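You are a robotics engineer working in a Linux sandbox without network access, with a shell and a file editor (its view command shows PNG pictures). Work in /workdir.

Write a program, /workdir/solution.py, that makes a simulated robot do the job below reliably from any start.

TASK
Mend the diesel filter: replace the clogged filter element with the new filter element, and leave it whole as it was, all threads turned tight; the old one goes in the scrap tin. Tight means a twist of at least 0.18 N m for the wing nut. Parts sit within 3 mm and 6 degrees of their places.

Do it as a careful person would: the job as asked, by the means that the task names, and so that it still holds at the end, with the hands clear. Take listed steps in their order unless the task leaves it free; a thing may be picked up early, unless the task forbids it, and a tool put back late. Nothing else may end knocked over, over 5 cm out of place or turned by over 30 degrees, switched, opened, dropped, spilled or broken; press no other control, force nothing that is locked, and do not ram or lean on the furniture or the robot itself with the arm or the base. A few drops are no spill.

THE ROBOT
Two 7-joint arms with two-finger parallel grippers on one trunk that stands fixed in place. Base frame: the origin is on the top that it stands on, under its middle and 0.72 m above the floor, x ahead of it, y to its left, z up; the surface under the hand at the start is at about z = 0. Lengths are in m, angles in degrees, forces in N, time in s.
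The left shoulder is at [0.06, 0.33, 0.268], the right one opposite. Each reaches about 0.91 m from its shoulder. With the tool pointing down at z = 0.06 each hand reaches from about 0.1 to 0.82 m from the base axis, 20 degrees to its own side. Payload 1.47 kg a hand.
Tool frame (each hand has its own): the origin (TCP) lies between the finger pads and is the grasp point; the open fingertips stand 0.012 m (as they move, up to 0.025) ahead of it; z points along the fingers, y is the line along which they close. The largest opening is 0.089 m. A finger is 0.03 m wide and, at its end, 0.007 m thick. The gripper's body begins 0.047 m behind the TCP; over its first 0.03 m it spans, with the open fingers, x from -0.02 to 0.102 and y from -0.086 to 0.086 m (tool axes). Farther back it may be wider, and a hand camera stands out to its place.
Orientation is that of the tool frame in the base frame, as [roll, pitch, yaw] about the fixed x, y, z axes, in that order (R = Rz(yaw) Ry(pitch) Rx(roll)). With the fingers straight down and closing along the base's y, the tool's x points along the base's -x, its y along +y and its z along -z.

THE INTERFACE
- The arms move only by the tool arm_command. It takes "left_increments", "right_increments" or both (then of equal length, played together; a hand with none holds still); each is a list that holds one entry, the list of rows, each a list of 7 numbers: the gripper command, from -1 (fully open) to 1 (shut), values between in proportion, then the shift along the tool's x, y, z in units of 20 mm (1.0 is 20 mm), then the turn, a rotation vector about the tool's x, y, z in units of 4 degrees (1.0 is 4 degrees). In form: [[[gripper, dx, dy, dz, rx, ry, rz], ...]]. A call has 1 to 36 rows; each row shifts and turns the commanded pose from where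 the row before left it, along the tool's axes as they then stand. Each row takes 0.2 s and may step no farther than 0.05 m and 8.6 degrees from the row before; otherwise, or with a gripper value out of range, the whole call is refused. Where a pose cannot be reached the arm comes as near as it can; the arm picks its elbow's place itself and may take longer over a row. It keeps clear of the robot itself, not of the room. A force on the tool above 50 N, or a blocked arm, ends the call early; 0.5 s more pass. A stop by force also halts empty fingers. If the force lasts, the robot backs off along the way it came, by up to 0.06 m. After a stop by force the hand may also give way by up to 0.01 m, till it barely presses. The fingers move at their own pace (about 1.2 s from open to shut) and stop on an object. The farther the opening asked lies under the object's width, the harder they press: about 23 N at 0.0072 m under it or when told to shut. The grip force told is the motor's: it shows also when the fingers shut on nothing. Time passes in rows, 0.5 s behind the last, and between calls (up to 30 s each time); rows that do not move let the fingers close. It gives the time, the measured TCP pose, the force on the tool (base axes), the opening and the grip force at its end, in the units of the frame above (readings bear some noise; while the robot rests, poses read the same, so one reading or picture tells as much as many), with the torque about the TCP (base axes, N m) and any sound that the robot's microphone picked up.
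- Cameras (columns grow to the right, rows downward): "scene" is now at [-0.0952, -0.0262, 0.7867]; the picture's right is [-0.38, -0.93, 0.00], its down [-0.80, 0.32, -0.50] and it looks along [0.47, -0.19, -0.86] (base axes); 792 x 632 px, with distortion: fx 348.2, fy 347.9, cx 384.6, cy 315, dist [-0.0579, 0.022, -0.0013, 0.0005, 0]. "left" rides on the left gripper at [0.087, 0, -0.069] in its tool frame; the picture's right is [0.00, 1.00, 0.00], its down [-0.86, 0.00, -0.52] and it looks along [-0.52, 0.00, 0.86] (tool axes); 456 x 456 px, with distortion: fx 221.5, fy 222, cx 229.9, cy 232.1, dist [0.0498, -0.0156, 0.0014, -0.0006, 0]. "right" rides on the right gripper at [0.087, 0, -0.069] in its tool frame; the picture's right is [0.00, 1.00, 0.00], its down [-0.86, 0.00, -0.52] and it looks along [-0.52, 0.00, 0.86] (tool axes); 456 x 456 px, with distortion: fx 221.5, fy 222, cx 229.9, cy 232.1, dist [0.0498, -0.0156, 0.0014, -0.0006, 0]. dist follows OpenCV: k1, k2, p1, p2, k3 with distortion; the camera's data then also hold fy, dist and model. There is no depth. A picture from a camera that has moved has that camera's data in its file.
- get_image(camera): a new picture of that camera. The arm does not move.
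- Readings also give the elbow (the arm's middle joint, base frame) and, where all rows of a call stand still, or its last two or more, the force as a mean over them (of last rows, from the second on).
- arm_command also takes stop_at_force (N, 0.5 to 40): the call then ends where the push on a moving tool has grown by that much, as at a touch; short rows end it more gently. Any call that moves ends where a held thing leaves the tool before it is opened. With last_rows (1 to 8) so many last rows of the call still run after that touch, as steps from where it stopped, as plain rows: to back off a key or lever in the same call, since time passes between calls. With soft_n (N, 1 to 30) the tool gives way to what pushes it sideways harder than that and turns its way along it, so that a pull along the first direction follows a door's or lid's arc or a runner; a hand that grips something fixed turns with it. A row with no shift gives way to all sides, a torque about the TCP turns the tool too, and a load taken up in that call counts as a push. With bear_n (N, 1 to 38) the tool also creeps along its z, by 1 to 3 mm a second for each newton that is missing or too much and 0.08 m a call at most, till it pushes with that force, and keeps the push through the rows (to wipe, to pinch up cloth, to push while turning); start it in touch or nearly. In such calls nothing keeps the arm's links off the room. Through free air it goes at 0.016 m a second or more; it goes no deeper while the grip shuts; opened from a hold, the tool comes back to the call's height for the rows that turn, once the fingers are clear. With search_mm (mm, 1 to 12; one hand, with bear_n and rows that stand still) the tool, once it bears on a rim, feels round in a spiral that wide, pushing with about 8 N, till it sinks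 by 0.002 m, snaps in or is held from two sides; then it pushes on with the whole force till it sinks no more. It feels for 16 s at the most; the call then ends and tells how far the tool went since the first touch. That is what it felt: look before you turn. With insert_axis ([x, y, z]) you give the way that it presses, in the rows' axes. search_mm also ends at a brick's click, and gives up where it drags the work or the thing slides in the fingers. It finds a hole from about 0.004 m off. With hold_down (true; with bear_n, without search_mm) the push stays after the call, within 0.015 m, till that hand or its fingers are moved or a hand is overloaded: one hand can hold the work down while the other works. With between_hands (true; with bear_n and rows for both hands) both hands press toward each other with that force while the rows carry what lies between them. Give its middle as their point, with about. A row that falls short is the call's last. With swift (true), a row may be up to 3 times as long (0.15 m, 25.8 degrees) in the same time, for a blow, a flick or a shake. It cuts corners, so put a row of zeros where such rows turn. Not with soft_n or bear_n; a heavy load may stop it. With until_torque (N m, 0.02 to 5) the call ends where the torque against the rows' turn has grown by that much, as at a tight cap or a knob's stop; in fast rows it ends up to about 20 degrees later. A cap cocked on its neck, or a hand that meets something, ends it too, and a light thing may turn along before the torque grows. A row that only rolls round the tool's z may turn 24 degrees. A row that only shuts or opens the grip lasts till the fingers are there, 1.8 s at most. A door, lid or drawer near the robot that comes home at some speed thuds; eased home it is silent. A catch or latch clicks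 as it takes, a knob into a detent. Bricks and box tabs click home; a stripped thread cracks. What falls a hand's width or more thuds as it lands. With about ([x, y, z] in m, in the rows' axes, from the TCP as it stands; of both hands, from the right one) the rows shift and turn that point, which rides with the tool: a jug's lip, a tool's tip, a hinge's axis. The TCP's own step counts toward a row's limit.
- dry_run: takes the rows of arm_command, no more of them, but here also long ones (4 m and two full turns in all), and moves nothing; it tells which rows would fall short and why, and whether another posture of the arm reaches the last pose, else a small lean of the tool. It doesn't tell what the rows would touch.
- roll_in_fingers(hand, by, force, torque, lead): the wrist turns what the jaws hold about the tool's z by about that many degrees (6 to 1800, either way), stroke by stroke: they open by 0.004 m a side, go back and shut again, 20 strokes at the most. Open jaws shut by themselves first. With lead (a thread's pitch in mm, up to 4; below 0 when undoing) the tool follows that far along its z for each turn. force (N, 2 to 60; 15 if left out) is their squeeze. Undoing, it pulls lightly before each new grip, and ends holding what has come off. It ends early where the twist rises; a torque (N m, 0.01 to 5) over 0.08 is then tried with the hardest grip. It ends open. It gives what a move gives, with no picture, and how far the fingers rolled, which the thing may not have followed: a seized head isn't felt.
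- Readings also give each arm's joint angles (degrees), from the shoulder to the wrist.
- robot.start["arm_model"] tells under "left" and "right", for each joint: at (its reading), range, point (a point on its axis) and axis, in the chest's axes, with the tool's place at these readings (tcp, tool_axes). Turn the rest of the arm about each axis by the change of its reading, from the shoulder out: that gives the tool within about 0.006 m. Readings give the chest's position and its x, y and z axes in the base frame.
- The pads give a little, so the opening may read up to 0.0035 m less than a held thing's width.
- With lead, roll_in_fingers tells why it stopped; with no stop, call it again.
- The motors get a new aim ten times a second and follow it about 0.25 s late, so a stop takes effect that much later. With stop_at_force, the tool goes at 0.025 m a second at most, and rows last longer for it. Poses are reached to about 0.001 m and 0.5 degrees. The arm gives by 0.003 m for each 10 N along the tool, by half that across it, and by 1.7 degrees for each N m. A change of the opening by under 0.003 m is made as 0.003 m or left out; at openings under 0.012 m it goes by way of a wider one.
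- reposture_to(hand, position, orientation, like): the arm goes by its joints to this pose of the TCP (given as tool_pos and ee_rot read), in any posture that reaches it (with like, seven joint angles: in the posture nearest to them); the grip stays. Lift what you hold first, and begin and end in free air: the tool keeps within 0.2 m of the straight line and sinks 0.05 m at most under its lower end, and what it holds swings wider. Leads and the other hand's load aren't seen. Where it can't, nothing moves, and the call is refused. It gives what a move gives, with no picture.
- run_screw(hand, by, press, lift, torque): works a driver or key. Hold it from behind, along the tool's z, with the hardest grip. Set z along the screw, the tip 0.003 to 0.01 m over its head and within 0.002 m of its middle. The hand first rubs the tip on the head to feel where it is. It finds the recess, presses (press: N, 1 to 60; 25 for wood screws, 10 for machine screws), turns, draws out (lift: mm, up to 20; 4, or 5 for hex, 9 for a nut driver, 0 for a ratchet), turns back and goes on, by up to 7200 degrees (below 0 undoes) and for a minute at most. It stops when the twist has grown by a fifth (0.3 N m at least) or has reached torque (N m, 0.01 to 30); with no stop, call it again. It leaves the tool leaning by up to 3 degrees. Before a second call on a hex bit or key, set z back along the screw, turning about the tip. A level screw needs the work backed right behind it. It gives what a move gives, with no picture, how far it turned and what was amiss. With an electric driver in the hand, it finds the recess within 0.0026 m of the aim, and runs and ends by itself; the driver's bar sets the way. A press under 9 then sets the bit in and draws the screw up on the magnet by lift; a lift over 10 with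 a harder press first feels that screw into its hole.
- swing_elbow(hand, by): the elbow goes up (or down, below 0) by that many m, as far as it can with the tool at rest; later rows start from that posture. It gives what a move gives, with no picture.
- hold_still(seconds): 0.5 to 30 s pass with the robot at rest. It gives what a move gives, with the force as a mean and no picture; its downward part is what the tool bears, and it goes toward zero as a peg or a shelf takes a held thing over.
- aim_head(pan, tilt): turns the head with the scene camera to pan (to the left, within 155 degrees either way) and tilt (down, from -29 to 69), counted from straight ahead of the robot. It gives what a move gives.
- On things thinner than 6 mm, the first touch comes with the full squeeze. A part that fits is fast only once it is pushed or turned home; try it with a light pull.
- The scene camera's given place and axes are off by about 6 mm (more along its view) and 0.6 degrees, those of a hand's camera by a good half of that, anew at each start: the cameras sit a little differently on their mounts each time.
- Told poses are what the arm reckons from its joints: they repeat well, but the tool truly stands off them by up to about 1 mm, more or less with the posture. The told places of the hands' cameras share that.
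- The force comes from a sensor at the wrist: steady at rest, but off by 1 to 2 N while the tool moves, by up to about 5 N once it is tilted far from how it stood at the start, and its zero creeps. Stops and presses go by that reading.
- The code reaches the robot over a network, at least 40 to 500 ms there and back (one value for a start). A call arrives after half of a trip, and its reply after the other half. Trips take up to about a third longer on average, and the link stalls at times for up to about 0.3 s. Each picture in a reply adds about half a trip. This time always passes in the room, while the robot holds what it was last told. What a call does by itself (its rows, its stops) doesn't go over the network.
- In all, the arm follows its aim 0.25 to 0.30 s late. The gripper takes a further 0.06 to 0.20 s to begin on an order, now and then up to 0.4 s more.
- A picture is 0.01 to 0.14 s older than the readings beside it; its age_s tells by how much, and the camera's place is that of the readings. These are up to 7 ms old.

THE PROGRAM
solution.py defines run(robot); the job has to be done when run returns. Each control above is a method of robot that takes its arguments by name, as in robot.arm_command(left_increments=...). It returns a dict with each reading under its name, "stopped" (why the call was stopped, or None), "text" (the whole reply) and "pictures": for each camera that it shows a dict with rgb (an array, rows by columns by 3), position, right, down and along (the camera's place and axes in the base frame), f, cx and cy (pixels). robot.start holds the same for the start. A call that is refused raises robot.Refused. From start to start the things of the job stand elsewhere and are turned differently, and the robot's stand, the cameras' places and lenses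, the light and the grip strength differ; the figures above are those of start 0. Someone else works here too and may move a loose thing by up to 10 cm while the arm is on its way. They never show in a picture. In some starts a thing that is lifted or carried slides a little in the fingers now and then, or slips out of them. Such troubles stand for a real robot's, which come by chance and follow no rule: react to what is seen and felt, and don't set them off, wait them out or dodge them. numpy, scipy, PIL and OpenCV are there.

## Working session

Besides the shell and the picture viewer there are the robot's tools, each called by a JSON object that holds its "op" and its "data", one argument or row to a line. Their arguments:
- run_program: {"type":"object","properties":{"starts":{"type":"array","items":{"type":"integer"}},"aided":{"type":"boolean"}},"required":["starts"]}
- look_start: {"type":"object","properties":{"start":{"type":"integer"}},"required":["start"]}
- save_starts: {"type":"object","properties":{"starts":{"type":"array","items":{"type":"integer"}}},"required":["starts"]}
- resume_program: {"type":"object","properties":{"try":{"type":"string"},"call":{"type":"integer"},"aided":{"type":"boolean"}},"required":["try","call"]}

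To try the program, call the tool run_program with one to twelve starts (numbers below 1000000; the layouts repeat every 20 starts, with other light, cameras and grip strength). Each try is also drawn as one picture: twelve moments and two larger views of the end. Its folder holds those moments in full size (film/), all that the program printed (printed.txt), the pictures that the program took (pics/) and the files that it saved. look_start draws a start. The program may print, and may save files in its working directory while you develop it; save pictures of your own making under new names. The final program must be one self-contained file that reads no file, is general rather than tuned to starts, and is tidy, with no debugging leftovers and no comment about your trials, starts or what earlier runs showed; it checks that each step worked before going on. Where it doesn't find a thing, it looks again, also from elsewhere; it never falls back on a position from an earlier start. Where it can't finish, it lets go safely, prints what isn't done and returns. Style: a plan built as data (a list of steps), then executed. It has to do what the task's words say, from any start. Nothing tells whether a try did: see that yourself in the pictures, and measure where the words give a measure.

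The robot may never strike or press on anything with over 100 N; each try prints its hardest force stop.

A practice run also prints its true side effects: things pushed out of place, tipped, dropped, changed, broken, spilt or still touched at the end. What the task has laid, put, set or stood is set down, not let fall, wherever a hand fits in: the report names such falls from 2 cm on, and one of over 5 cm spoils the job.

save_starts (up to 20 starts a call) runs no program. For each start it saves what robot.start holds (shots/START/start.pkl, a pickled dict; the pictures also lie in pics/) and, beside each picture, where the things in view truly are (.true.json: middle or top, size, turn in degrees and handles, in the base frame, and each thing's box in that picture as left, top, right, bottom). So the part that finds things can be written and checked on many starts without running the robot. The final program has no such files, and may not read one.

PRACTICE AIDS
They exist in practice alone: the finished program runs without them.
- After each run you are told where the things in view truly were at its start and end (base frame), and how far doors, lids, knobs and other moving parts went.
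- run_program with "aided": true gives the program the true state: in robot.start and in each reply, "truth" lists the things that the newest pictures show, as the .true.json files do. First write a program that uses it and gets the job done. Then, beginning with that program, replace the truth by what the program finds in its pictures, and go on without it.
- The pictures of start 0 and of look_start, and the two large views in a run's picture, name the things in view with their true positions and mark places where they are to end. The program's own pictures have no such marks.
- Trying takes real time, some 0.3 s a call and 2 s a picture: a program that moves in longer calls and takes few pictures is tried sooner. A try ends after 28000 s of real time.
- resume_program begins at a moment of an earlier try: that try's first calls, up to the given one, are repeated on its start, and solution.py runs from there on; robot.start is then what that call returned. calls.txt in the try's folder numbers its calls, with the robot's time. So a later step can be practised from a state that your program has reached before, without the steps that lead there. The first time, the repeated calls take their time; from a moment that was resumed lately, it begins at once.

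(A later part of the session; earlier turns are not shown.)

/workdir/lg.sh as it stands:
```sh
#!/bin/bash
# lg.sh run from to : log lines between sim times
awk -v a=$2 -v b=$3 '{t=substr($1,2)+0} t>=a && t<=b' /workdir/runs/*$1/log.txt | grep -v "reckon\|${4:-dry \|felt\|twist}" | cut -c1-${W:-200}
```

{"op": "run_program", "data": {
  "starts": [181,185,195,183,184,186,194,196,197,180,188,199],
  "aided": true
}}

```text
start 181: the program ran to its end; ended at 3077 s after 2088 calls; force stops 0; side effects: none; picture: runs/028_start181/film.png
truly, at the start (base frame, m): new filter element middle [0.514, -0.031, 0.025], turned -86.0 degrees; filter cover middle [0.3, 0.141, 0.106], turned -90.0 degrees; copper washer middle [0.3, 0.141, 0.143], turned -90.0 degrees; wing nut middle [0.3, 0.141, 0.157], turned -90.0 degrees; scrap tin middle [0.143, -0.044, 0.028], turned 94.0 degrees; rubber seal middle [0.379, -0.159, 0.033], turned -90.0 degrees; rubber seal middle [0.321, -0.159, 0.033], turned -90.0 degrees; filter board middle [0.3, 0.066, 0.008], turned -90.0 degrees; filter body middle [0.3, 0.141, 0.084], turned -90.0 degrees; thick short bolt middle [0.452, 0.369, 0.011], turned 67.0 degrees; dust ring middle [0.379, -0.239, 0.033], turned -90.0 degrees; rubber seal middle [0.263, -0.159, 0.033], turned -90.0 degrees; pebble middle [0.604, -0.166, 0.004], turned -71.0 degrees; small nut middle [0.476, 0.387, 0.007], turned -30.0 degrees; small nut middle [0.492, 0.376, 0.007], turned -50.0 degrees; thin short bolt middle [0.478, 0.405, 0.009], turned 105.0 degrees
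truly, at the end (base frame, m): new filter element middle [0.299, 0.141, 0.07], turned 45.0 degrees; filter cover middle [0.3, 0.141, 0.106], turned -93.0 degrees; copper washer middle [0.3, 0.141, 0.143], turned -90.0 degrees; wing nut middle [0.236, 0.096, 0.023], turned -116.0 degrees; clogged filter element middle [0.174, -0.047, 0.054], turned 102.0 degrees; scrap tin middle [0.173, -0.048, 0.033], turned 94.0 degrees; filter body middle [0.3, 0.141, 0.084], turned -90.0 degrees; filter board middle [0.3, 0.066, 0.008], turned -90.0 degrees; rubber seal middle [0.321, -0.159, 0.033], turned -90.0 degrees; rubber seal middle [0.263, -0.159, 0.033], turned -90.0 degrees; rubber seal middle [0.379, -0.159, 0.033], turned -90.0 degrees; rubber seal middle [0.205, -0.159, 0.033], turned -90.0 degrees; dust ring middle [0.321, -0.239, 0.033], turned -90.0 degrees; dust ring middle [0.263, -0.239, 0.033], turned -90.0 degrees; dust ring middle [0.379, -0.239, 0.033], turned -90.0 degrees; dust ring middle [0.205, -0.239, 0.033], turned -90.0 degrees
truly, parts that move: ball stud turns from 0 (shut) to 22 (open) degrees: -0 at the start, -0 to -0 on the way, -0 at the end
334:DROP nut 0 17 | 339:wing nut has slipped out of hand | 517:part has slipped out of hand | 633:FAULT tin | 633:scrap tin is not where it was | 909:part has slipped out of hand | 1155:wing nut is not to be found | 1392:wing nut is not to be found | 1629:wing nut is not to be found | 1876:wing nut is not to be found | 2106:wing nut is not to be found | 2330:wing nut is not to be found | 2553:wing nut is not to be found | 2810:wing nut is not to be found | 3059:wing nut is not to be found | 3077:Not done: start wing nut on its thread; tighten wing nut; check work t=3077

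start 185: the program ran to its end; ended at 853 s after 534 calls; force stops 0; side effects: none; picture: runs/028_start185/film.png
truly, at the start (base frame, m): new filter element middle [0.437, -0.025, 0.05], turned 175.0 degrees; filter cover middle [0.35, 0.091, 0.106], turned -90.0 degrees; copper washer middle [0.35, 0.091, 0.143], turned -90.0 degrees; wing nut middle [0.35, 0.091, 0.157], turned -90.0 degrees; scrap tin middle [0.19, -0.065, 0.028], turned 114.0 degrees; rubber seal middle [0.371, -0.209, 0.033], turned -90.0 degrees; rubber seal middle [0.313, -0.209, 0.033], turned -90.0 degrees; rubber seal middle [0.429, -0.209, 0.033], turned -90.0 degrees; rubber seal middle [0.255, -0.209, 0.033], turned -90.0 degrees; filter body middle [0.35, 0.091, 0.084], turned -90.0 degrees; dust ring middle [0.371, -0.289, 0.033], turned -90.0 degrees; dust ring middle [0.313, -0.289, 0.033], turned -90.0 degrees; dust ring middle [0.429, -0.289, 0.033], turned -90.0 degrees; dust ring middle [0.255, -0.289, 0.033], turned -90.0 degrees; filter board middle [0.35, 0.016, 0.008], turned -90.0 degrees; lorry joint cross middle [0.33, -0.436, 0.094], turned -90.0 degrees
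truly, at the end (base frame, m): new filter element middle [0.351, 0.09, 0.07], turned 144.0 degrees; filter cover middle [0.35, 0.09, 0.106], turned -90.0 degrees; copper washer middle [0.35, 0.09, 0.142], turned -90.0 degrees; wing nut middle [0.35, 0.09, 0.157], turned -104.0 degrees; clogged filter element middle [0.228, -0.066, 0.054], turned -109.0 degrees; scrap tin middle [0.227, -0.066, 0.033], turned 116.0 degrees; filter body middle [0.35, 0.09, 0.084], turned -90.0 degrees; filter board middle [0.35, 0.016, 0.008], turned -90.0 degrees; rubber seal middle [0.371, -0.209, 0.033], turned -90.0 degrees; rubber seal middle [0.313, -0.209, 0.033], turned -90.0 degrees; rubber seal middle [0.429, -0.209, 0.033], turned -90.0 degrees; rubber seal middle [0.255, -0.209, 0.033], turned -90.0 degrees; dust ring middle [0.371, -0.289, 0.033], turned -90.0 degrees; dust ring middle [0.313, -0.289, 0.033], turned -90.0 degrees; dust ring middle [0.429, -0.289, 0.033], turned -90.0 degrees; dust ring middle [0.255, -0.289, 0.033], turned -90.0 degrees
truly, parts that move: ball stud turns from 0 (shut) to 22 (open) degrees: -0 at the start, -0 to -0 on the way, -0 at the end
457:new filter element is not where it was | 576:DROP plate 6 19 | 582:pressure plate has slipped out of hand | 829:The wing nut is turned tight with 0.29 N m. | 853:The filter is mended. t=853

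start 195: the program ran to its end; ended at 808 s after 463 calls; force stops 0; side effects: df clogged was dropped, not set down; picture: runs/028_start195/film.png
truly, at the start (base frame, m): new filter element middle [0.388, -0.13, 0.05], turned 4.0 degrees; filter cover middle [0.3, 0.091, 0.106], turned -90.0 degrees; copper washer middle [0.3, 0.091, 0.143], turned -90.0 degrees; wing nut middle [0.3, 0.091, 0.157], turned -90.0 degrees; scrap tin middle [0.146, -0.094, 0.029], turned -104.0 degrees; thick short bolt middle [0.452, 0.319, 0.011], turned 67.0 degrees; rubber seal middle [0.379, -0.209, 0.033], turned -90.0 degrees; rubber seal middle [0.321, -0.209, 0.033], turned -90.0 degrees; small nut middle [0.476, 0.337, 0.007], turned -30.0 degrees; thin short bolt middle [0.478, 0.355, 0.009], turned 105.0 degrees; small nut middle [0.492, 0.326, 0.007], turned -50.0 degrees; big nut middle [0.469, 0.371, 0.009], turned -70.0 degrees; filter body middle [0.3, 0.091, 0.084], turned -90.0 degrees; rubber seal middle [0.263, -0.209, 0.033], turned -90.0 degrees; flat washer middle [0.503, 0.343, 0.005], turned -90.0 degrees; big nut middle [0.495, 0.377, 0.009], turned -90.0 degrees
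truly, at the end (base frame, m): new filter element middle [0.301, 0.092, 0.07], turned 4.0 degrees; filter cover middle [0.3, 0.092, 0.106], turned -90.0 degrees; copper washer middle [0.3, 0.092, 0.142], turned -90.0 degrees; wing nut middle [0.3, 0.091, 0.157], turned -106.0 degrees; clogged filter element middle [0.199, -0.068, 0.062], turned -97.0 degrees; scrap tin middle [0.178, -0.092, 0.033], turned -106.0 degrees; filter body middle [0.3, 0.091, 0.084], turned -90.0 degrees; filter board middle [0.3, 0.017, 0.008], turned -90.0 degrees; rubber seal middle [0.321, -0.209, 0.033], turned -90.0 degrees; rubber seal middle [0.263, -0.209, 0.033], turned -90.0 degrees; rubber seal middle [0.379, -0.209, 0.033], turned -90.0 degrees; rubber seal middle [0.205, -0.209, 0.033], turned -90.0 degrees; dust ring middle [0.321, -0.289, 0.033], turned -90.0 degrees; dust ring middle [0.263, -0.289, 0.033], turned -90.0 degrees; dust ring middle [0.379, -0.289, 0.033], turned -90.0 degrees; dust ring middle [0.205, -0.289, 0.033], turned -90.0 degrees
truly, parts that move: ball stud turns from 0 (shut) to 22 (open) degrees: -0 at the start, -0 to -0 on the way, -0 at the end
353:part has slipped out of hand | 452:DROP old 7 9 | 459:clogged filter element has slipped out of hand | 781:The wing nut is turned tight with 0.31 N m. | 808:The filter is mended. t=808

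start 183: the program ran to its end; ended at 819 s after 466 calls; force stops 0; side effects: none; picture: runs/028_start183/film.png
truly, at the start (base frame, m): new filter element middle [0.564, -0.033, 0.026], turned -104.0 degrees; filter cover middle [0.35, 0.141, 0.106], turned -90.0 degrees; copper washer middle [0.35, 0.141, 0.143], turned -90.0 degrees; wing nut middle [0.35, 0.141, 0.157], turned -90.0 degrees; scrap tin middle [0.251, -0.037, 0.033], turned 30.0 degrees; rubber seal middle [0.371, -0.159, 0.033], turned -90.0 degrees; rubber seal middle [0.429, -0.159, 0.033], turned -90.0 degrees; rubber seal middle [0.313, -0.159, 0.033], turned -90.0 degrees; filter board middle [0.35, 0.066, 0.008], turned -90.0 degrees; rubber seal middle [0.255, -0.159, 0.033], turned -90.0 degrees; filter body middle [0.35, 0.141, 0.084], turned -90.0 degrees; dust ring middle [0.371, -0.239, 0.033], turned -90.0 degrees; dust ring middle [0.429, -0.239, 0.033], turned -90.0 degrees; dust ring middle [0.313, -0.239, 0.033], turned -90.0 degrees; dust ring middle [0.255, -0.239, 0.033], turned -90.0 degrees; lorry joint cross middle [0.33, -0.386, 0.094], turned -90.0 degrees
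truly, at the end (base frame, m): new filter element middle [0.351, 0.141, 0.07], turned -141.0 degrees; filter cover middle [0.35, 0.141, 0.106], turned -93.0 degrees; copper washer middle [0.35, 0.141, 0.142], turned -60.0 degrees; wing nut middle [0.35, 0.141, 0.157], turned -112.0 degrees; clogged filter element middle [0.251, -0.036, 0.054], turned -105.0 degrees; scrap tin middle [0.251, -0.037, 0.033], turned 30.0 degrees; filter body middle [0.35, 0.141, 0.084], turned -93.0 degrees; filter board middle [0.35, 0.066, 0.008], turned -90.0 degrees; rubber seal middle [0.371, -0.159, 0.033], turned -90.0 degrees; rubber seal middle [0.313, -0.159, 0.033], turned -90.0 degrees; rubber seal middle [0.429, -0.159, 0.033], turned -90.0 degrees; rubber seal middle [0.255, -0.159, 0.033], turned -90.0 degrees; dust ring middle [0.371, -0.239, 0.033], turned -90.0 degrees; dust ring middle [0.313, -0.239, 0.033], turned -90.0 degrees; dust ring middle [0.429, -0.239, 0.033], turned -90.0 degrees
truly, parts that move: ball stud turns from 0 (shut) to 22 (open) degrees: -0 at the start, -0 to -0 on the way, -0 at the end
306:DROP washer 22 29 | 316:copper washer has slipped out of hand | 528:part has slipped out of hand | 792:The wing nut is turned tight with 0.34 N m. | 818:The filter is mended. t=818

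start 184: the program ran to its end; ended at 723 s after 430 calls; force stops 0; side effects: none; picture: runs/028_start184/film.png
truly, at the start (base frame, m): new filter element middle [0.558, 0.027, 0.025], turned 84.0 degrees; filter cover middle [0.35, 0.191, 0.106], turned -90.0 degrees; copper washer middle [0.35, 0.191, 0.143], turned -90.0 degrees; wing nut middle [0.35, 0.191, 0.157], turned -90.0 degrees; scrap tin middle [0.305, 0.016, 0.033], turned -107.0 degrees; filter body middle [0.35, 0.191, 0.084], turned -90.0 degrees; rubber seal middle [0.371, -0.109, 0.033], turned -90.0 degrees; rubber seal middle [0.429, -0.109, 0.033], turned -90.0 degrees; rubber seal middle [0.313, -0.109, 0.033], turned -90.0 degrees; filter board middle [0.35, 0.116, 0.008], turned -90.0 degrees; rubber seal middle [0.255, -0.109, 0.033], turned -90.0 degrees; dust ring middle [0.371, -0.189, 0.033], turned -90.0 degrees; dust ring middle [0.429, -0.189, 0.033], turned -90.0 degrees; dust ring middle [0.313, -0.189, 0.033], turned -90.0 degrees
truly, at the end (base frame, m): new filter element middle [0.35, 0.191, 0.07], turned 85.0 degrees; filter cover middle [0.35, 0.19, 0.106], turned -87.0 degrees; copper washer middle [0.35, 0.19, 0.142], turned -90.0 degrees; wing nut middle [0.35, 0.19, 0.157], turned -104.0 degrees; clogged filter element middle [0.304, 0.016, 0.054], turned -107.0 degrees; scrap tin middle [0.305, 0.016, 0.033], turned -107.0 degrees; filter body middle [0.35, 0.19, 0.084], turned -90.0 degrees; filter board middle [0.35, 0.116, 0.008], turned -90.0 degrees; rubber seal middle [0.371, -0.109, 0.033], turned -90.0 degrees; rubber seal middle [0.313, -0.109, 0.033], turned -90.0 degrees; rubber seal middle [0.429, -0.109, 0.033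], turned -90.0 degrees; rubber seal middle [0.255, -0.109, 0.033], turned -90.0 degrees; dust ring middle [0.371, -0.189, 0.033], turned -90.0 degrees; dust ring middle [0.313, -0.189, 0.033], turned -90.0 degrees; dust ring middle [0.429, -0.189, 0.033], turned -90.0 degrees
286:DROP washer 4 5 | 292:copper washer has slipped out of hand | 697:The wing nut is turned tight with 0.25 N m. | 723:The filter is mended. t=723

start 186: the program ran to its end; ended at 875 s after 482 calls; force stops 0; side effects: none; picture: runs/028_start186/film.png
truly, at the start (base frame, m): new filter element middle [0.561, -0.078, 0.025], turned -84.0 degrees; filter cover middle [0.35, 0.091, 0.106], turned -90.0 degrees; copper washer middle [0.35, 0.091, 0.143], turned -90.0 degrees; wing nut middle [0.35, 0.091, 0.157], turned -90.0 degrees; scrap tin middle [0.266, -0.086, 0.033], turned 28.0 degrees; rubber seal middle [0.371, -0.209, 0.033], turned -90.0 degrees; rubber seal middle [0.429, -0.209, 0.033], turned -90.0 degrees; rubber seal middle [0.313, -0.209, 0.033], turned -90.0 degrees; filter body middle [0.35, 0.091, 0.084], turned -90.0 degrees; filter board middle [0.35, 0.016, 0.008], turned -90.0 degrees; rubber seal middle [0.255, -0.209, 0.033], turned -90.0 degrees; dust ring middle [0.371, -0.289, 0.033], turned -90.0 degrees; dust ring middle [0.429, -0.289, 0.033], turned -90.0 degrees; dust ring middle [0.313, -0.289, 0.033], turned -90.0 degrees; dust ring middle [0.255, -0.289, 0.033], turned -90.0 degrees; thick short bolt middle [0.502, 0.319, 0.011], turned 67.0 degrees
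truly, at the end (base frame, m): new filter element middle [0.35, 0.092, 0.07], turned 103.0 degrees; filter cover middle [0.351, 0.091, 0.106], turned -93.0 degrees; copper washer middle [0.35, 0.091, 0.142], turned -123.0 degrees; wing nut middle [0.35, 0.091, 0.157], turned -111.0 degrees; clogged filter element middle [0.268, -0.085, 0.054], turned -107.0 degrees; scrap tin middle [0.266, -0.086, 0.033], turned 28.0 degrees; filter body middle [0.35, 0.091, 0.084], turned -93.0 degrees; filter board middle [0.35, 0.016, 0.008], turned -90.0 degrees; rubber seal middle [0.371, -0.209, 0.033], turned -90.0 degrees; rubber seal middle [0.313, -0.209, 0.033], turned -90.0 degrees; rubber seal middle [0.429, -0.209, 0.033], turned -90.0 degrees; rubber seal middle [0.255, -0.209, 0.033], turned -90.0 degrees; dust ring middle [0.371, -0.289, 0.033], turned -90.0 degrees; dust ring middle [0.313, -0.289, 0.033], turned -90.0 degrees; dust ring middle [0.429, -0.289, 0.033], turned -90.0 degrees
truly, parts that move: ball stud turns from 0 (shut) to 22 (open) degrees: -0 at the start, -0 to -0 on the way, -0 at the end
130:DROP new 8 16 | 137:new filter element has slipped out of hand | 847:The wing nut is turned tight with 0.26 N m. | 875:The filter is mended. t=875

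start 194: the program ran to its end; ended at 1257 s after 746 calls; force stops 0; side effects: none; picture: runs/028_start194/film.png
truly, at the start (base frame, m): new filter element middle [0.549, -0.015, 0.025], turned 95.0 degrees; filter cover middle [0.35, 0.091, 0.106], turned -90.0 degrees; copper washer middle [0.35, 0.091, 0.143], turned -90.0 degrees; wing nut middle [0.35, 0.091, 0.157], turned -90.0 degrees; scrap tin middle [0.298, -0.092, 0.033], turned -79.0 degrees; filter body middle [0.35, 0.091, 0.084], turned -90.0 degrees; rubber seal middle [0.371, -0.209, 0.033], turned -90.0 degrees; rubber seal middle [0.429, -0.209, 0.033], turned -90.0 degrees; rubber seal middle [0.313, -0.209, 0.033], turned -90.0 degrees; filter board middle [0.35, 0.016, 0.008], turned -90.0 degrees; rubber seal middle [0.255, -0.209, 0.033], turned -90.0 degrees; thick short bolt middle [0.502, 0.319, 0.011], turned 67.0 degrees; dust ring middle [0.371, -0.289, 0.033], turned -90.0 degrees; dust ring middle [0.429, -0.289, 0.033], turned -90.0 degrees; dust ring middle [0.313, -0.289, 0.033], turned -90.0 degrees; small nut middle [0.526, 0.337, 0.007], turned -30.0 degrees
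truly, at the end (base frame, m): new filter element middle [0.25, 0.096, 0.05], turned 135.0 degrees; filter cover middle [0.428, -0.043, 0.05], turned -90.0 degrees; copper washer middle [0.447, 0.047, 0.018], turned 45.0 degrees; wing nut middle [0.453, 0.112, 0.027], turned 45.0 degrees; clogged filter element middle [0.263, -0.002, 0.04], turned 135.0 degrees; scrap tin middle [0.3, -0.102, 0.033], turned -86.0 degrees; filter board middle [0.35, 0.016, 0.008], turned -90.0 degrees; filter body middle [0.35, 0.091, 0.084], turned -90.0 degrees; rubber seal middle [0.255, -0.209, 0.033], turned -90.0 degrees; rubber seal middle [0.313, -0.209, 0.033], turned -90.0 degrees; rubber seal middle [0.371, -0.209, 0.033], turned -90.0 degrees; rubber seal middle [0.429, -0.209, 0.032], turned -90.0 degrees; dust ring middle [0.255, -0.289, 0.033], turned -90.0 degrees; dust ring middle [0.313, -0.289, 0.033], turned -90.0 degrees; dust ring middle [0.371, -0.289, 0.033], turned -90.0 degrees; thick short bolt middle [0.502, 0.319, 0.011], turned 67.0 degrees
truly, parts that move: ball stud turns from 0 (shut) to 22 (open) degrees: -0 at the start, -0 to -0 on the way, -0 at the end
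370:DROP plate 1 6 | 376:pressure plate has slipped out of hand | 448:pressure plate is not where it was | 485:pressure plate is not where it was | 520:pressure plate is not where it was | 554:pressure plate is not where it was | 591:fingers did not get round pressure plate | 629:fingers did not get round pressure plate | 868:part has slipped out of hand | 978:FAULT tin | 978:scrap tin is not where it was | 1106:something is in way of clogged filter element | 1125:something is in way of clogged filter element | 1143:something is in way of clogged filter element | 1162:something is in way of clogged filter element | 1180:something is in way of clogged filter element | 1198:something is in way of clogged filter element | 1217:something is in way of clogged filter element | 1235:something is in way of clogged filter element | 1253:something is in way of clogged filter element | 1257:Not done: put clogged element in scrap tin; fit new element; fit press t=1257

start 196: the program ran to its end; ended at 977 s after 485 calls; force stops 0; side effects: none; picture: runs/028_start196/film.png
truly, at the start (base frame, m): new filter element middle [0.499, -0.116, 0.025], turned -87.0 degrees; filter cover middle [0.3, 0.091, 0.106], turned -90.0 degrees; copper washer middle [0.3, 0.091, 0.143], turned -90.0 degrees; wing nut middle [0.3, 0.091, 0.157], turned -90.0 degrees; scrap tin middle [0.21, -0.095, 0.033], turned -81.0 degrees; rubber seal middle [0.379, -0.209, 0.033], turned -90.0 degrees; rubber seal middle [0.321, -0.209, 0.033], turned -90.0 degrees; filter board middle [0.3, 0.016, 0.008], turned -90.0 degrees; rubber seal middle [0.263, -0.209, 0.033], turned -90.0 degrees; filter body middle [0.3, 0.091, 0.084], turned -90.0 degrees; dust ring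 middle [0.379, -0.289, 0.033], turned -90.0 degrees; dust ring middle [0.321, -0.289, 0.033], turned -90.0 degrees; rubber seal middle [0.205, -0.209, 0.033], turned -90.0 degrees; dust ring middle [0.263, -0.289, 0.033], turned -90.0 degrees; dust ring middle [0.205, -0.289, 0.033], turned -90.0 degrees; pebble middle [0.604, -0.216, 0.004], turned -71.0 degrees
truly, at the end (base frame, m): new filter element middle [0.299, 0.092, 0.07], turned 75.0 degrees; filter cover middle [0.3, 0.091, 0.106], turned -90.0 degrees; copper washer middle [0.299, 0.092, 0.142], turned -72.0 degrees; wing nut middle [0.3, 0.091, 0.157], turned -103.0 degrees; clogged filter element middle [0.208, -0.095, 0.054], turned -80.0 degrees; scrap tin middle [0.21, -0.095, 0.033], turned -81.0 degrees; filter body middle [0.3, 0.091, 0.084], turned -90.0 degrees; filter board middle [0.3, 0.016, 0.008], turned -90.0 degrees; rubber seal middle [0.321, -0.209, 0.033], turned -90.0 degrees; rubber seal middle [0.263, -0.209, 0.033], turned -90.0 degrees; rubber seal middle [0.379, -0.209, 0.033], turned -90.0 degrees; rubber seal middle [0.205, -0.209, 0.033], turned -90.0 degrees; dust ring middle [0.321, -0.289, 0.033], turned -90.0 degrees; dust ring middle [0.263, -0.289, 0.033], turned -90.0 degrees; dust ring middle [0.379, -0.289, 0.033], turned -90.0 degrees; dust ring middle [0.205, -0.289, 0.033], turned -90.0 degrees
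truly, parts that move: ball stud turns from 0 (shut) to 22 (open) degrees: -0 at the start, -0 to -0 on the way, -0 at the end
622:part has slipped out of hand | 725:DROP washer 6 27 | 733:copper washer has slipped out of hand | 948:The wing nut is turned tight with 0.28 N m. | 976:The filter is mended. t=976

start 197: the program ran to its end; ended at 1085 s after 574 calls; force stops 0; side effects: none; picture: runs/028_start197/film.png
truly, at the start (base frame, m): new filter element middle [0.544, -0.063, 0.025], turned 86.0 degrees; filter cover middle [0.35, 0.141, 0.106], turned -90.0 degrees; copper washer middle [0.35, 0.141, 0.143], turned -90.0 degrees; wing nut middle [0.35, 0.141, 0.157], turned -90.0 degrees; scrap tin middle [0.29, -0.034, 0.033], turned -90.0 degrees; filter body middle [0.35, 0.141, 0.084], turned -90.0 degrees; rubber seal middle [0.371, -0.159, 0.033], turned -90.0 degrees; rubber seal middle [0.429, -0.159, 0.033], turned -90.0 degrees; rubber seal middle [0.313, -0.159, 0.033], turned -90.0 degrees; filter board middle [0.35, 0.066, 0.008], turned -90.0 degrees; rubber seal middle [0.255, -0.159, 0.033], turned -90.0 degrees; thick short bolt middle [0.502, 0.369, 0.011], turned 67.0 degrees; dust ring middle [0.371, -0.239, 0.033], turned -90.0 degrees; dust ring middle [0.429, -0.239, 0.033], turned -90.0 degrees; dust ring middle [0.313, -0.239, 0.033], turned -90.0 degrees; small nut middle [0.526, 0.387, 0.007], turned -30.0 degrees
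truly, at the end (base frame, m): new filter element middle [0.35, 0.141, 0.07], turned 60.0 degrees; filter cover middle [0.351, 0.14, 0.106], turned -89.0 degrees; copper washer middle [0.351, 0.14, 0.142], turned -87.0 degrees; wing nut middle [0.35, 0.141, 0.157], turned -106.0 degrees; clogged filter element middle [0.29, -0.034, 0.054], turned 149.0 degrees; scrap tin middle [0.29, -0.034, 0.033], turned -90.0 degrees; filter body middle [0.35, 0.141, 0.084], turned -90.0 degrees; filter board middle [0.35, 0.066, 0.008], turned -90.0 degrees; rubber seal middle [0.371, -0.159, 0.033], turned -90.0 degrees; rubber seal middle [0.313, -0.159, 0.033], turned -90.0 degrees; rubber seal middle [0.429, -0.159, 0.033], turned -90.0 degrees; rubber seal middle [0.255, -0.159, 0.033], turned -90.0 degrees; dust ring middle [0.371, -0.239, 0.033], turned -90.0 degrees; dust ring middle [0.313, -0.239, 0.033], turned -90.0 degrees; dust ring middle [0.429, -0.239, 0.033], turned -90.0 degrees; dust ring middle [0.255, -0.239, 0.033], turned -90.0 degrees
truly, parts that move: ball stud turns from 0 (shut) to 22 (open) degrees: -0 at the start, -0 to -0 on the way, -0 at the end
319:DROP washer 2 5 | 325:copper washer has slipped out of hand | 558:FAULT tin | 558:scrap tin is not where it was | 814:filter cover is not where it was | 1055:The wing nut is turned tight with 0.28 N m. | 1085:The filter is mended. t=1085

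start 180: the program ran to its end; ended at 742 s after 388 calls; force stops 0; side effects: none; picture: runs/028_start180/film.png
truly, at the start (base frame, m): new filter element middle [0.406, -0.204, 0.05], turned 57.0 degrees; filter cover middle [0.3, -0.009, 0.106], turned -90.0 degrees; copper washer middle [0.3, -0.009, 0.143], turned -90.0 degrees; wing nut middle [0.3, -0.009, 0.157], turned -90.0 degrees; scrap tin middle [0.24, -0.184, 0.033], turned -90.0 degrees; filter body middle [0.3, -0.009, 0.084], turned -90.0 degrees; thick short bolt middle [0.452, 0.219, 0.011], turned 67.0 degrees; small nut middle [0.476, 0.237, 0.007], turned -30.0 degrees; small nut middle [0.492, 0.226, 0.007], turned -50.0 degrees; rubber seal middle [0.321, -0.309, 0.033], turned -90.0 degrees; thin short bolt middle [0.478, 0.255, 0.009], turned 105.0 degrees; rubber seal middle [0.379, -0.309, 0.033], turned -90.0 degrees; rubber seal middle [0.263, -0.309, 0.033], turned -90.0 degrees; big nut middle [0.469, 0.271, 0.009], turned -70.0 degrees; flat washer middle [0.503, 0.243, 0.005], turned -90.0 degrees; big nut middle [0.495, 0.277, 0.009], turned -90.0 degrees
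truly, at the end (base frame, m): new filter element middle [0.3, -0.01, 0.07], turned 87.0 degrees; filter cover middle [0.301, -0.009, 0.106], turned -90.0 degrees; copper washer middle [0.301, -0.009, 0.142], turned -90.0 degrees; wing nut middle [0.3, -0.009, 0.157], turned -105.0 degrees; clogged filter element middle [0.24, -0.184, 0.054], turned -90.0 degrees; scrap tin middle [0.24, -0.184, 0.033], turned -90.0 degrees; filter body middle [0.3, -0.009, 0.084], turned -90.0 degrees; filter board middle [0.3, -0.084, 0.008], turned -90.0 degrees; rubber seal middle [0.321, -0.309, 0.033], turned -90.0 degrees; rubber seal middle [0.263, -0.309, 0.033], turned -90.0 degrees; rubber seal middle [0.379, -0.309, 0.033], turned -90.0 degrees; rubber seal middle [0.205, -0.309, 0.033], turned -90.0 degrees; wash basin middle [0.551, 0.7, 0.169], turned -90.0 degrees; dust ring middle [0.321, -0.389, 0.033], turned -90.0 degrees; emery paper middle [0.489, 0.728, 0.114], its own corners [[0.482, 0.699, 0.104], [0.519, 0.732, 0.104], [0.494, 0.758, 0.104], [0.456, 0.725, 0.11]], 85% lying open; dust ring middle [0.263, -0.389, 0.033], turned -90.0 degrees
truly, parts that move: ball stud turns from 0 (shut) to 22 (open) degrees: -0 at the start, -0 to -0 on the way, -0 at the end
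713:The wing nut is turned tight with 0.27 N m. | 742:The filter is mended. t=742

start 188: the program ran to its end; ended at 1023 s after 639 calls; force stops 0; side effects: none; picture: runs/028_start188/film.png
truly, at the start (base frame, m): new filter element middle [0.439, -0.023, 0.05], turned 93.0 degrees; filter cover middle [0.35, 0.091, 0.106], turned -90.0 degrees; copper washer middle [0.35, 0.091, 0.143], turned -90.0 degrees; wing nut middle [0.35, 0.091, 0.157], turned -90.0 degrees; scrap tin middle [0.29, -0.084, 0.033], turned -90.0 degrees; filter body middle [0.35, 0.091, 0.084], turned -90.0 degrees; rubber seal middle [0.371, -0.209, 0.033], turned -90.0 degrees; rubber seal middle [0.429, -0.209, 0.033], turned -90.0 degrees; rubber seal middle [0.313, -0.209, 0.033], turned -90.0 degrees; filter board middle [0.35, 0.016, 0.008], turned -90.0 degrees; rubber seal middle [0.255, -0.209, 0.033], turned -90.0 degrees; thick short bolt middle [0.502, 0.319, 0.011], turned 67.0 degrees; dust ring middle [0.371, -0.289, 0.033], turned -90.0 degrees; dust ring middle [0.429, -0.289, 0.033], turned -90.0 degrees; dust ring middle [0.313, -0.289, 0.033], turned -90.0 degrees; small nut middle [0.526, 0.337, 0.007], turned -30.0 degrees
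truly, at the end (base frame, m): new filter element middle [0.35, 0.091, 0.07], turned 63.0 degrees; filter cover middle [0.35, 0.091, 0.106], turned -90.0 degrees; copper washer middle [0.35, 0.091, 0.142], turned -75.0 degrees; wing nut middle [0.349, 0.091, 0.157], turned 76.0 degrees; clogged filter element middle [0.29, -0.084, 0.054], turned -90.0 degrees; scrap tin middle [0.29, -0.084, 0.033], turned -90.0 degrees; filter body middle [0.349, 0.091, 0.084], turned -90.0 degrees; filter board middle [0.35, 0.016, 0.008], turned -90.0 degrees; rubber seal middle [0.371, -0.209, 0.033], turned -90.0 degrees; rubber seal middle [0.313, -0.209, 0.033], turned -90.0 degrees; rubber seal middle [0.429, -0.209, 0.033], turned -90.0 degrees; rubber seal middle [0.255, -0.209, 0.033], turned -90.0 degrees; dust ring middle [0.371, -0.289, 0.033], turned -90.0 degrees; dust ring middle [0.313, -0.289, 0.033], turned -90.0 degrees; dust ring middle [0.429, -0.289, 0.033], turned -90.0 degrees
truly, parts that move: ball stud turns from 0 (shut) to 22 (open) degrees: -0 at the start, -0 to -0 on the way, -0 at the end
214:DROP nut 5 17 | 220:wing nut has slipped out of hand | 494:wing nut will not stand | 516:part has slipped out of hand | 999:The wing nut is turned tight with 0.25 N m. | 1023:The filter is mended. t=1023

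start 199: the program ran to its end; ended at 643 s after 399 calls; force stops 0; side effects: none; picture: runs/028_start199/film.png
truly, at the start (base frame, m): new filter element middle [0.413, -0.087, 0.05], turned 157.0 degrees; filter cover middle [0.3, 0.091, 0.106], turned -90.0 degrees; copper washer middle [0.3, 0.091, 0.143], turned -90.0 degrees; wing nut middle [0.3, 0.091, 0.157], turned -90.0 degrees; scrap tin middle [0.227, -0.076, 0.033], turned -152.0 degrees; filter body middle [0.3, 0.091, 0.084], turned -90.0 degrees; thick short bolt middle [0.452, 0.319, 0.011], turned 67.0 degrees; filter board middle [0.3, 0.016, 0.008], turned -90.0 degrees; small nut middle [0.476, 0.337, 0.007], turned -30.0 degrees; small nut middle [0.492, 0.326, 0.007], turned -50.0 degrees; thin short bolt middle [0.478, 0.355, 0.009], turned 105.0 degrees; big nut middle [0.469, 0.371, 0.009], turned -70.0 degrees; flat washer middle [0.503, 0.343, 0.005], turned -90.0 degrees; big nut middle [0.495, 0.377, 0.009], turned -90.0 degrees; rubber seal middle [0.379, -0.209, 0.033], turned -90.0 degrees; ball stud middle [0.544, 0.362, 0.016], turned to -0.0 degrees (shut 0.0, open 22.0)
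truly, at the end (base frame, m): new filter element middle [0.3, 0.089, 0.07], turned 157.0 degrees; filter cover middle [0.3, 0.09, 0.106], turned -89.0 degrees; copper washer middle [0.3, 0.09, 0.142], turned -90.0 degrees; wing nut middle [0.3, 0.09, 0.157], turned -102.0 degrees; clogged filter element middle [0.228, -0.076, 0.054], turned -107.0 degrees; scrap tin middle [0.227, -0.076, 0.033], turned -152.0 degrees; filter body middle [0.3, 0.09, 0.084], turned -90.0 degrees; filter board middle [0.3, 0.016, 0.008], turned -90.0 degrees; rubber seal middle [0.321, -0.209, 0.033], turned -90.0 degrees; rubber seal middle [0.263, -0.209, 0.033], turned -90.0 degrees; rubber seal middle [0.379, -0.209, 0.033], turned -90.0 degrees; rubber seal middle [0.205, -0.209, 0.033], turned -90.0 degrees; dust ring middle [0.321, -0.289, 0.033], turned -90.0 degrees; dust ring middle [0.263, -0.289, 0.033], turned -90.0 degrees; dust ring middle [0.379, -0.289, 0.033], turned -90.0 degrees; dust ring middle [0.205, -0.289, 0.033], turned -90.0 degrees
truly, parts that move: ball stud turns from 0 (shut) to 22 (open) degrees: -0 at the start, -0 to -0 on the way, -0 at the end
256:DROP cover 4 6 | 261:filter cover has slipped out of hand | 618:The wing nut is turned tight with 0.25 N m. | 643:The filter is mended. t=643
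```

```bash
cd /workdir && W=190 ./lg.sh 028_start181 330 520 "dry \|felt\|twist\|REPOS\|->\|sighted\|^ *-*[0-9]"; echo; W=190 ./lg.sh 028_start181 880 1400 "dry \|felt\|twist\|REPOS\|->\|^ *-*[0-9]"
```

```text
[332]   thread False (299.8 141.3 195.6) tare 0.1 pulls [2.7, -0.4, -0.6, -0.6]
[333]  set_down nut (402.6 162.1 53.0) y-135 l0 w20
[334] DROP nut 0 17
[339] Trouble: the wing nut has slipped out of the hand
[349]   regrouped; truth {'nut': ([0.3, 0.141, 0.164], 0)}
[360]   inspect p34 True (317.5 145.0 206.1) nut e=0.64 c=-0.04 x=617 at (300.6 140.6 165.1) tilt 0 | true d=(0.6 -0.4 1.1) tilt 0
[360]  grasp nut (300.6 140.6 191.4) y-2 l0 w20
[388]   grasped nut (300.1 140.8 191.4) y-2 l0 w0 w 0.0041
[394]   thread False (300.1 140.8 196.4) tare 0.2 pulls [0.4, -0.3, -0.3, -0.1]
[396]  set_down nut (198.4 138.2 53.0) y0 l0 w20
[402]   #228 stopped in row 10 (right hand): TOUCH [0.1985, 0.1386, 0.0539] [0.3, 0.1, 0.4] w 0.0041
[404] STEP clear_washer call 232 cpu 72
[404]  grasp washer (300.1 140.8 165.7) y0 l0 w46
[416]   grasped washer (299.7 140.9 165.7) y-0 l0 w0 w 0.03
[418]  set_down washer (203.4 192.9 40.7) y0 l0 w46
[424]   #245 stopped in row 10 (right hand): TOUCH [0.2035, 0.1932, 0.0406] [-0.1, 0.0, 0.7] w 0.03
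[427] STEP clear_cover call 249 cpu 75
[427]  grasp cover (299.7 140.9 154.5) y0 l0 w40
[439]   grasped cover (300.3 140.8 154.5) y-0 l0 w0 w 0.024
[444]  set_down cover (294.5 -5.1 99.0) y0 l0 w40
[450]   #262 stopped in row 10 (right hand): TOUCH [0.295, -0.0049, 0.0982] [0.2, -0.3, -1.6] w 0.024
[453] STEP clear_plate call 266 cpu 78
[453]  grasp plate (300.3 140.8 134.0) y0 l0 w36
[466]   grasped plate (300.2 140.9 134.0) y0 l0 w0 w 0.0199
[470]  set_down plate (208.9 78.7 44.0) y0 l0 w36
[476]   #279 stopped in row 10 (right hand): TOUCH [0.2093, 0.0792, 0.0435] [0.2, 0.1, 0.4] w 0.0199
[479] STEP scrap_old call 283 cpu 81
[490]   inspect p45 True (175.3 -44.5 32.6) tin e=0.75 c=0.16 x=3038 at (175.0 -44.5 33.1) tilt 1 | true d=(-0.0 0.5 0.1) tilt 0
[490]  grasp old (300.2 140.9 110.0) y0 l0 w68
[509]   grasped old (300.1 141.1 110.0) y0 l0 w0 w 0.0521
[517]   #307 stopped in row 5 (right hand): the held thing left the tool [0.2378, 0.0476, 0.2426] [0.1, 0.0, -0.2] w 0.0161
[517] Trouble: the part has slipped out of the hand

[883]   sighted p91 True body e=0.66 c=-0.27 x=807 at (300.1 141.0 84.0) tilt 0 | true d=(0.1 -0.0 0.0) tilt 0
[885]   line_up p91 (0.0 0.0) load (-0.3 0.1 25.7) firm/slid e 0.78 0.80 slid-firm (1.5 -0.0 -1.6) tilt 2 true off stud (-1.0 0.0) aim-meas (0.4 -0.5 0.4)
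[889]   #552 stopped in row 18 (right hand): TOUCH [0.3, 0.1408, 0.1661] [0.0, -0.1, 0.7] w 0.03
[894]   sighted p92 True body e=0.64 c=-0.21 x=817 at (300.2 140.8 84.0) tilt 0 | true d=(0.2 -0.2 -0.0) tilt 0
[894]   sighted p92 True washer e=0.70 c=0.74 x=231 at (300.2 140.8 141.5) tilt 1 | true d=(0.2 -0.2 -1.5) tilt 0
[894]   slide_on True
[894] STEP fit_nut call 558 cpu 151
[894]  grasp nut (198.8 138.5 53.0) y-0 l0 w20
[900]   sighted p93 True nut e=0.60 c=0.05 x=427 at (199.1 138.3 26.8) tilt 0 | true d=(0.1 0.3 -0.2) tilt 0
[904]   sighted p94 True nut e=0.56 c=-0.18 x=447 at (199.2 138.4 26.8) tilt 0 | true d=(0.2 0.4 -0.2) tilt 0
[906]   grasped nut (199.1 138.3 53.0) y0 l0 w0 w 0.0041
[909]   #570 stopped in row 5 (right hand): the held thing left the tool [0.1994, 0.1378, 0.1748] [0.0, -0.3, 0.3] w 0.0
[909] Trouble: the part has slipped out of the hand
[920]   regrouped; truth {'nut': ([0.236, 0.096, 0.023], 119)}
[931]   inspect p97 False (199.5 137.9 174.8) nut e=0.27 c=0.19 x=600 at (229.7 106.6 31.2) tilt 67 | true d=(-6.3 10.6 8.2) tilt 119
[956]   places nut ['(234.0 96.0)', '(300.2 140.8)', '(198.0 -20.0)', '(118.0 -36.0)', '(546.0 128.0)', '(384.0 294.0)', '(622.0 72.0)'] [0.236, 0.096, 0.023]
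[971]   inspect p104 False (234.0 96.0 18.6) nut e=0.50 c=0.15 x=732 at (236.2 96.1 22.6) tilt 117 | true d=(0.2 0.1 -0.4) tilt 119
[983]   inspect p107 False (300.2 140.8 153.0) nut e=0.24 c=-0.30 x=720 at (295.6 158.9 128.9) tilt 117 | true d=(59.6 62.9 105.9) tilt 119
[1010]   inspect p110 False (198.0 -20.0 18.6) nut e=0.41 c=0.02 x=213 at (213.4 -1.4 22.6) tilt 107 | true d=(-22.6 -97.4 -0.4) tilt 119
[1030]   inspect p113 False (118.0 -36.0 18.6) nut e=0.25 c=0.18 x=392 at (137.0 -13.4 30.1) tilt 91 | true d=(-99.0 -109.4 7.1) tilt 119
[1051]   inspect p116 False (546.0 128.0 18.6) nut e=0.23 c=0.45 x=821 at (558.0 126.7 6.7) tilt 112 | true d=(322.0 30.7 -16.3) tilt 119
[1073]   inspect p119 False (384.0 294.0 18.6) nut e=0.22 c=0.36 x=711 at (391.0 310.3 8.5) tilt 64 | true d=(155.0 214.3 -14.5) tilt 119
[1090]   inspect p122 False (622.0 72.0 18.6) nut e=0.26 c=0.40 x=547 at (643.1 46.1 13.4) tilt 73 | true d=(407.1 -49.9 -9.6) tilt 119
[1103]   places nut ['(522.0 -168.0)', '(640.0 -62.0)', '(362.0 -114.0)'] [0.236, 0.096, 0.023]
[1116]   inspect p127 False (522.0 -168.0 18.6) nut e=0.20 c=0.33 x=705 at (512.0 -161.5 8.7) tilt 64 | true d=(276.0 -257.5 -14.3) tilt 119
[1134]   inspect p130 False (640.0 -62.0 18.6) nut e=0.25 c=0.38 x=556 at (646.1 -65.0 16.6) tilt 21 | true d=(410.1 -161.0 -6.4) tilt 119
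[1155]   inspect p133 False (362.0 -114.0 18.6) nut e=0.25 c=0.05 x=791 at (370.1 -116.4 18.4) tilt 88 | true d=(134.1 -212.4 -4.6) tilt 119
[1155] Trouble: the wing nut is not to be found
[1171]   regrouped; truth {'nut': ([0.236, 0.096, 0.023], 119)}
[1184]   places nut ['(234.0 96.0)', '(300.2 140.8)', '(198.0 -18.0)', '(120.0 -36.0)', '(546.0 128.0)', '(384.0 294.0)', '(62.0 284.0)'] [0.236, 0.096, 0.023]
[1198]   inspect p140 False (234.0 96.0 18.6) nut e=0.49 c=0.14 x=733 at (236.0 96.1 23.2) tilt 117 | true d=(-0.0 0.1 0.2) tilt 119
[1218]   inspect p143 False (300.2 140.8 153.0) nut e=0.25 c=-0.30 x=717 at (296.3 159.0 129.2) tilt 117 | true d=(60.3 63.0 106.2) tilt 119
[1248]   inspect p146 False (198.0 -18.0 18.6) nut e=0.42 c=0.09 x=226 at (213.5 -1.9 23.0) tilt 106 | true d=(-22.5 -97.9 0.0) tilt 119
[1268]   inspect p149 False (120.0 -36.0 18.6) nut e=0.07 c=0.10 x=1 at (153.3 -48.8 5.4) tilt 50 | true d=(-82.7 -144.8 -17.6) tilt 119
[1291]   inspect p152 False (546.0 128.0 18.6) nut e=0.22 c=0.37 x=787 at (554.7 125.6 6.6) tilt 114 | true d=(318.7 29.6 -16.4) tilt 119
[1313]   inspect p155 False (384.0 294.0 18.6) nut e=0.24 c=0.32 x=644 at (399.9 295.0 2.8) tilt 135 | true d=(163.9 199.0 -20.2) tilt 119
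[1313]   inspect p155 False (62.0 284.0 18.6) nut e=0.24 c=0.32 x=644 at (399.9 295.0 2.8) tilt 135 | true d=(163.9 199.0 -20.2) tilt 119
[1332]   places nut ['(522.0 -170.0)', '(360.0 -114.0)', '(140.0 40.0)'] [0.236, 0.096, 0.023]
[1347]   inspect p160 False (522.0 -170.0 18.6) nut e=0.19 c=0.33 x=677 at (512.2 -162.3 9.4) tilt 63 | true d=(276.2 -258.3 -13.6) tilt 119
[1370]   inspect p163 False (360.0 -114.0 18.6) nut e=0.23 c=0.08 x=698 at (375.0 -112.4 26.0) tilt 152 | true d=(139.0 -208.4 3.0) tilt 119
[1392]   inspect p166 False (140.0 40.0 18.6) nut e=0.24 c=0.16 x=772 at (141.8 36.0 21.1) tilt 118 | true d=(-94.2 -60.0 -1.9) tilt 119
[1392] Trouble: the wing nut is not to be found
```

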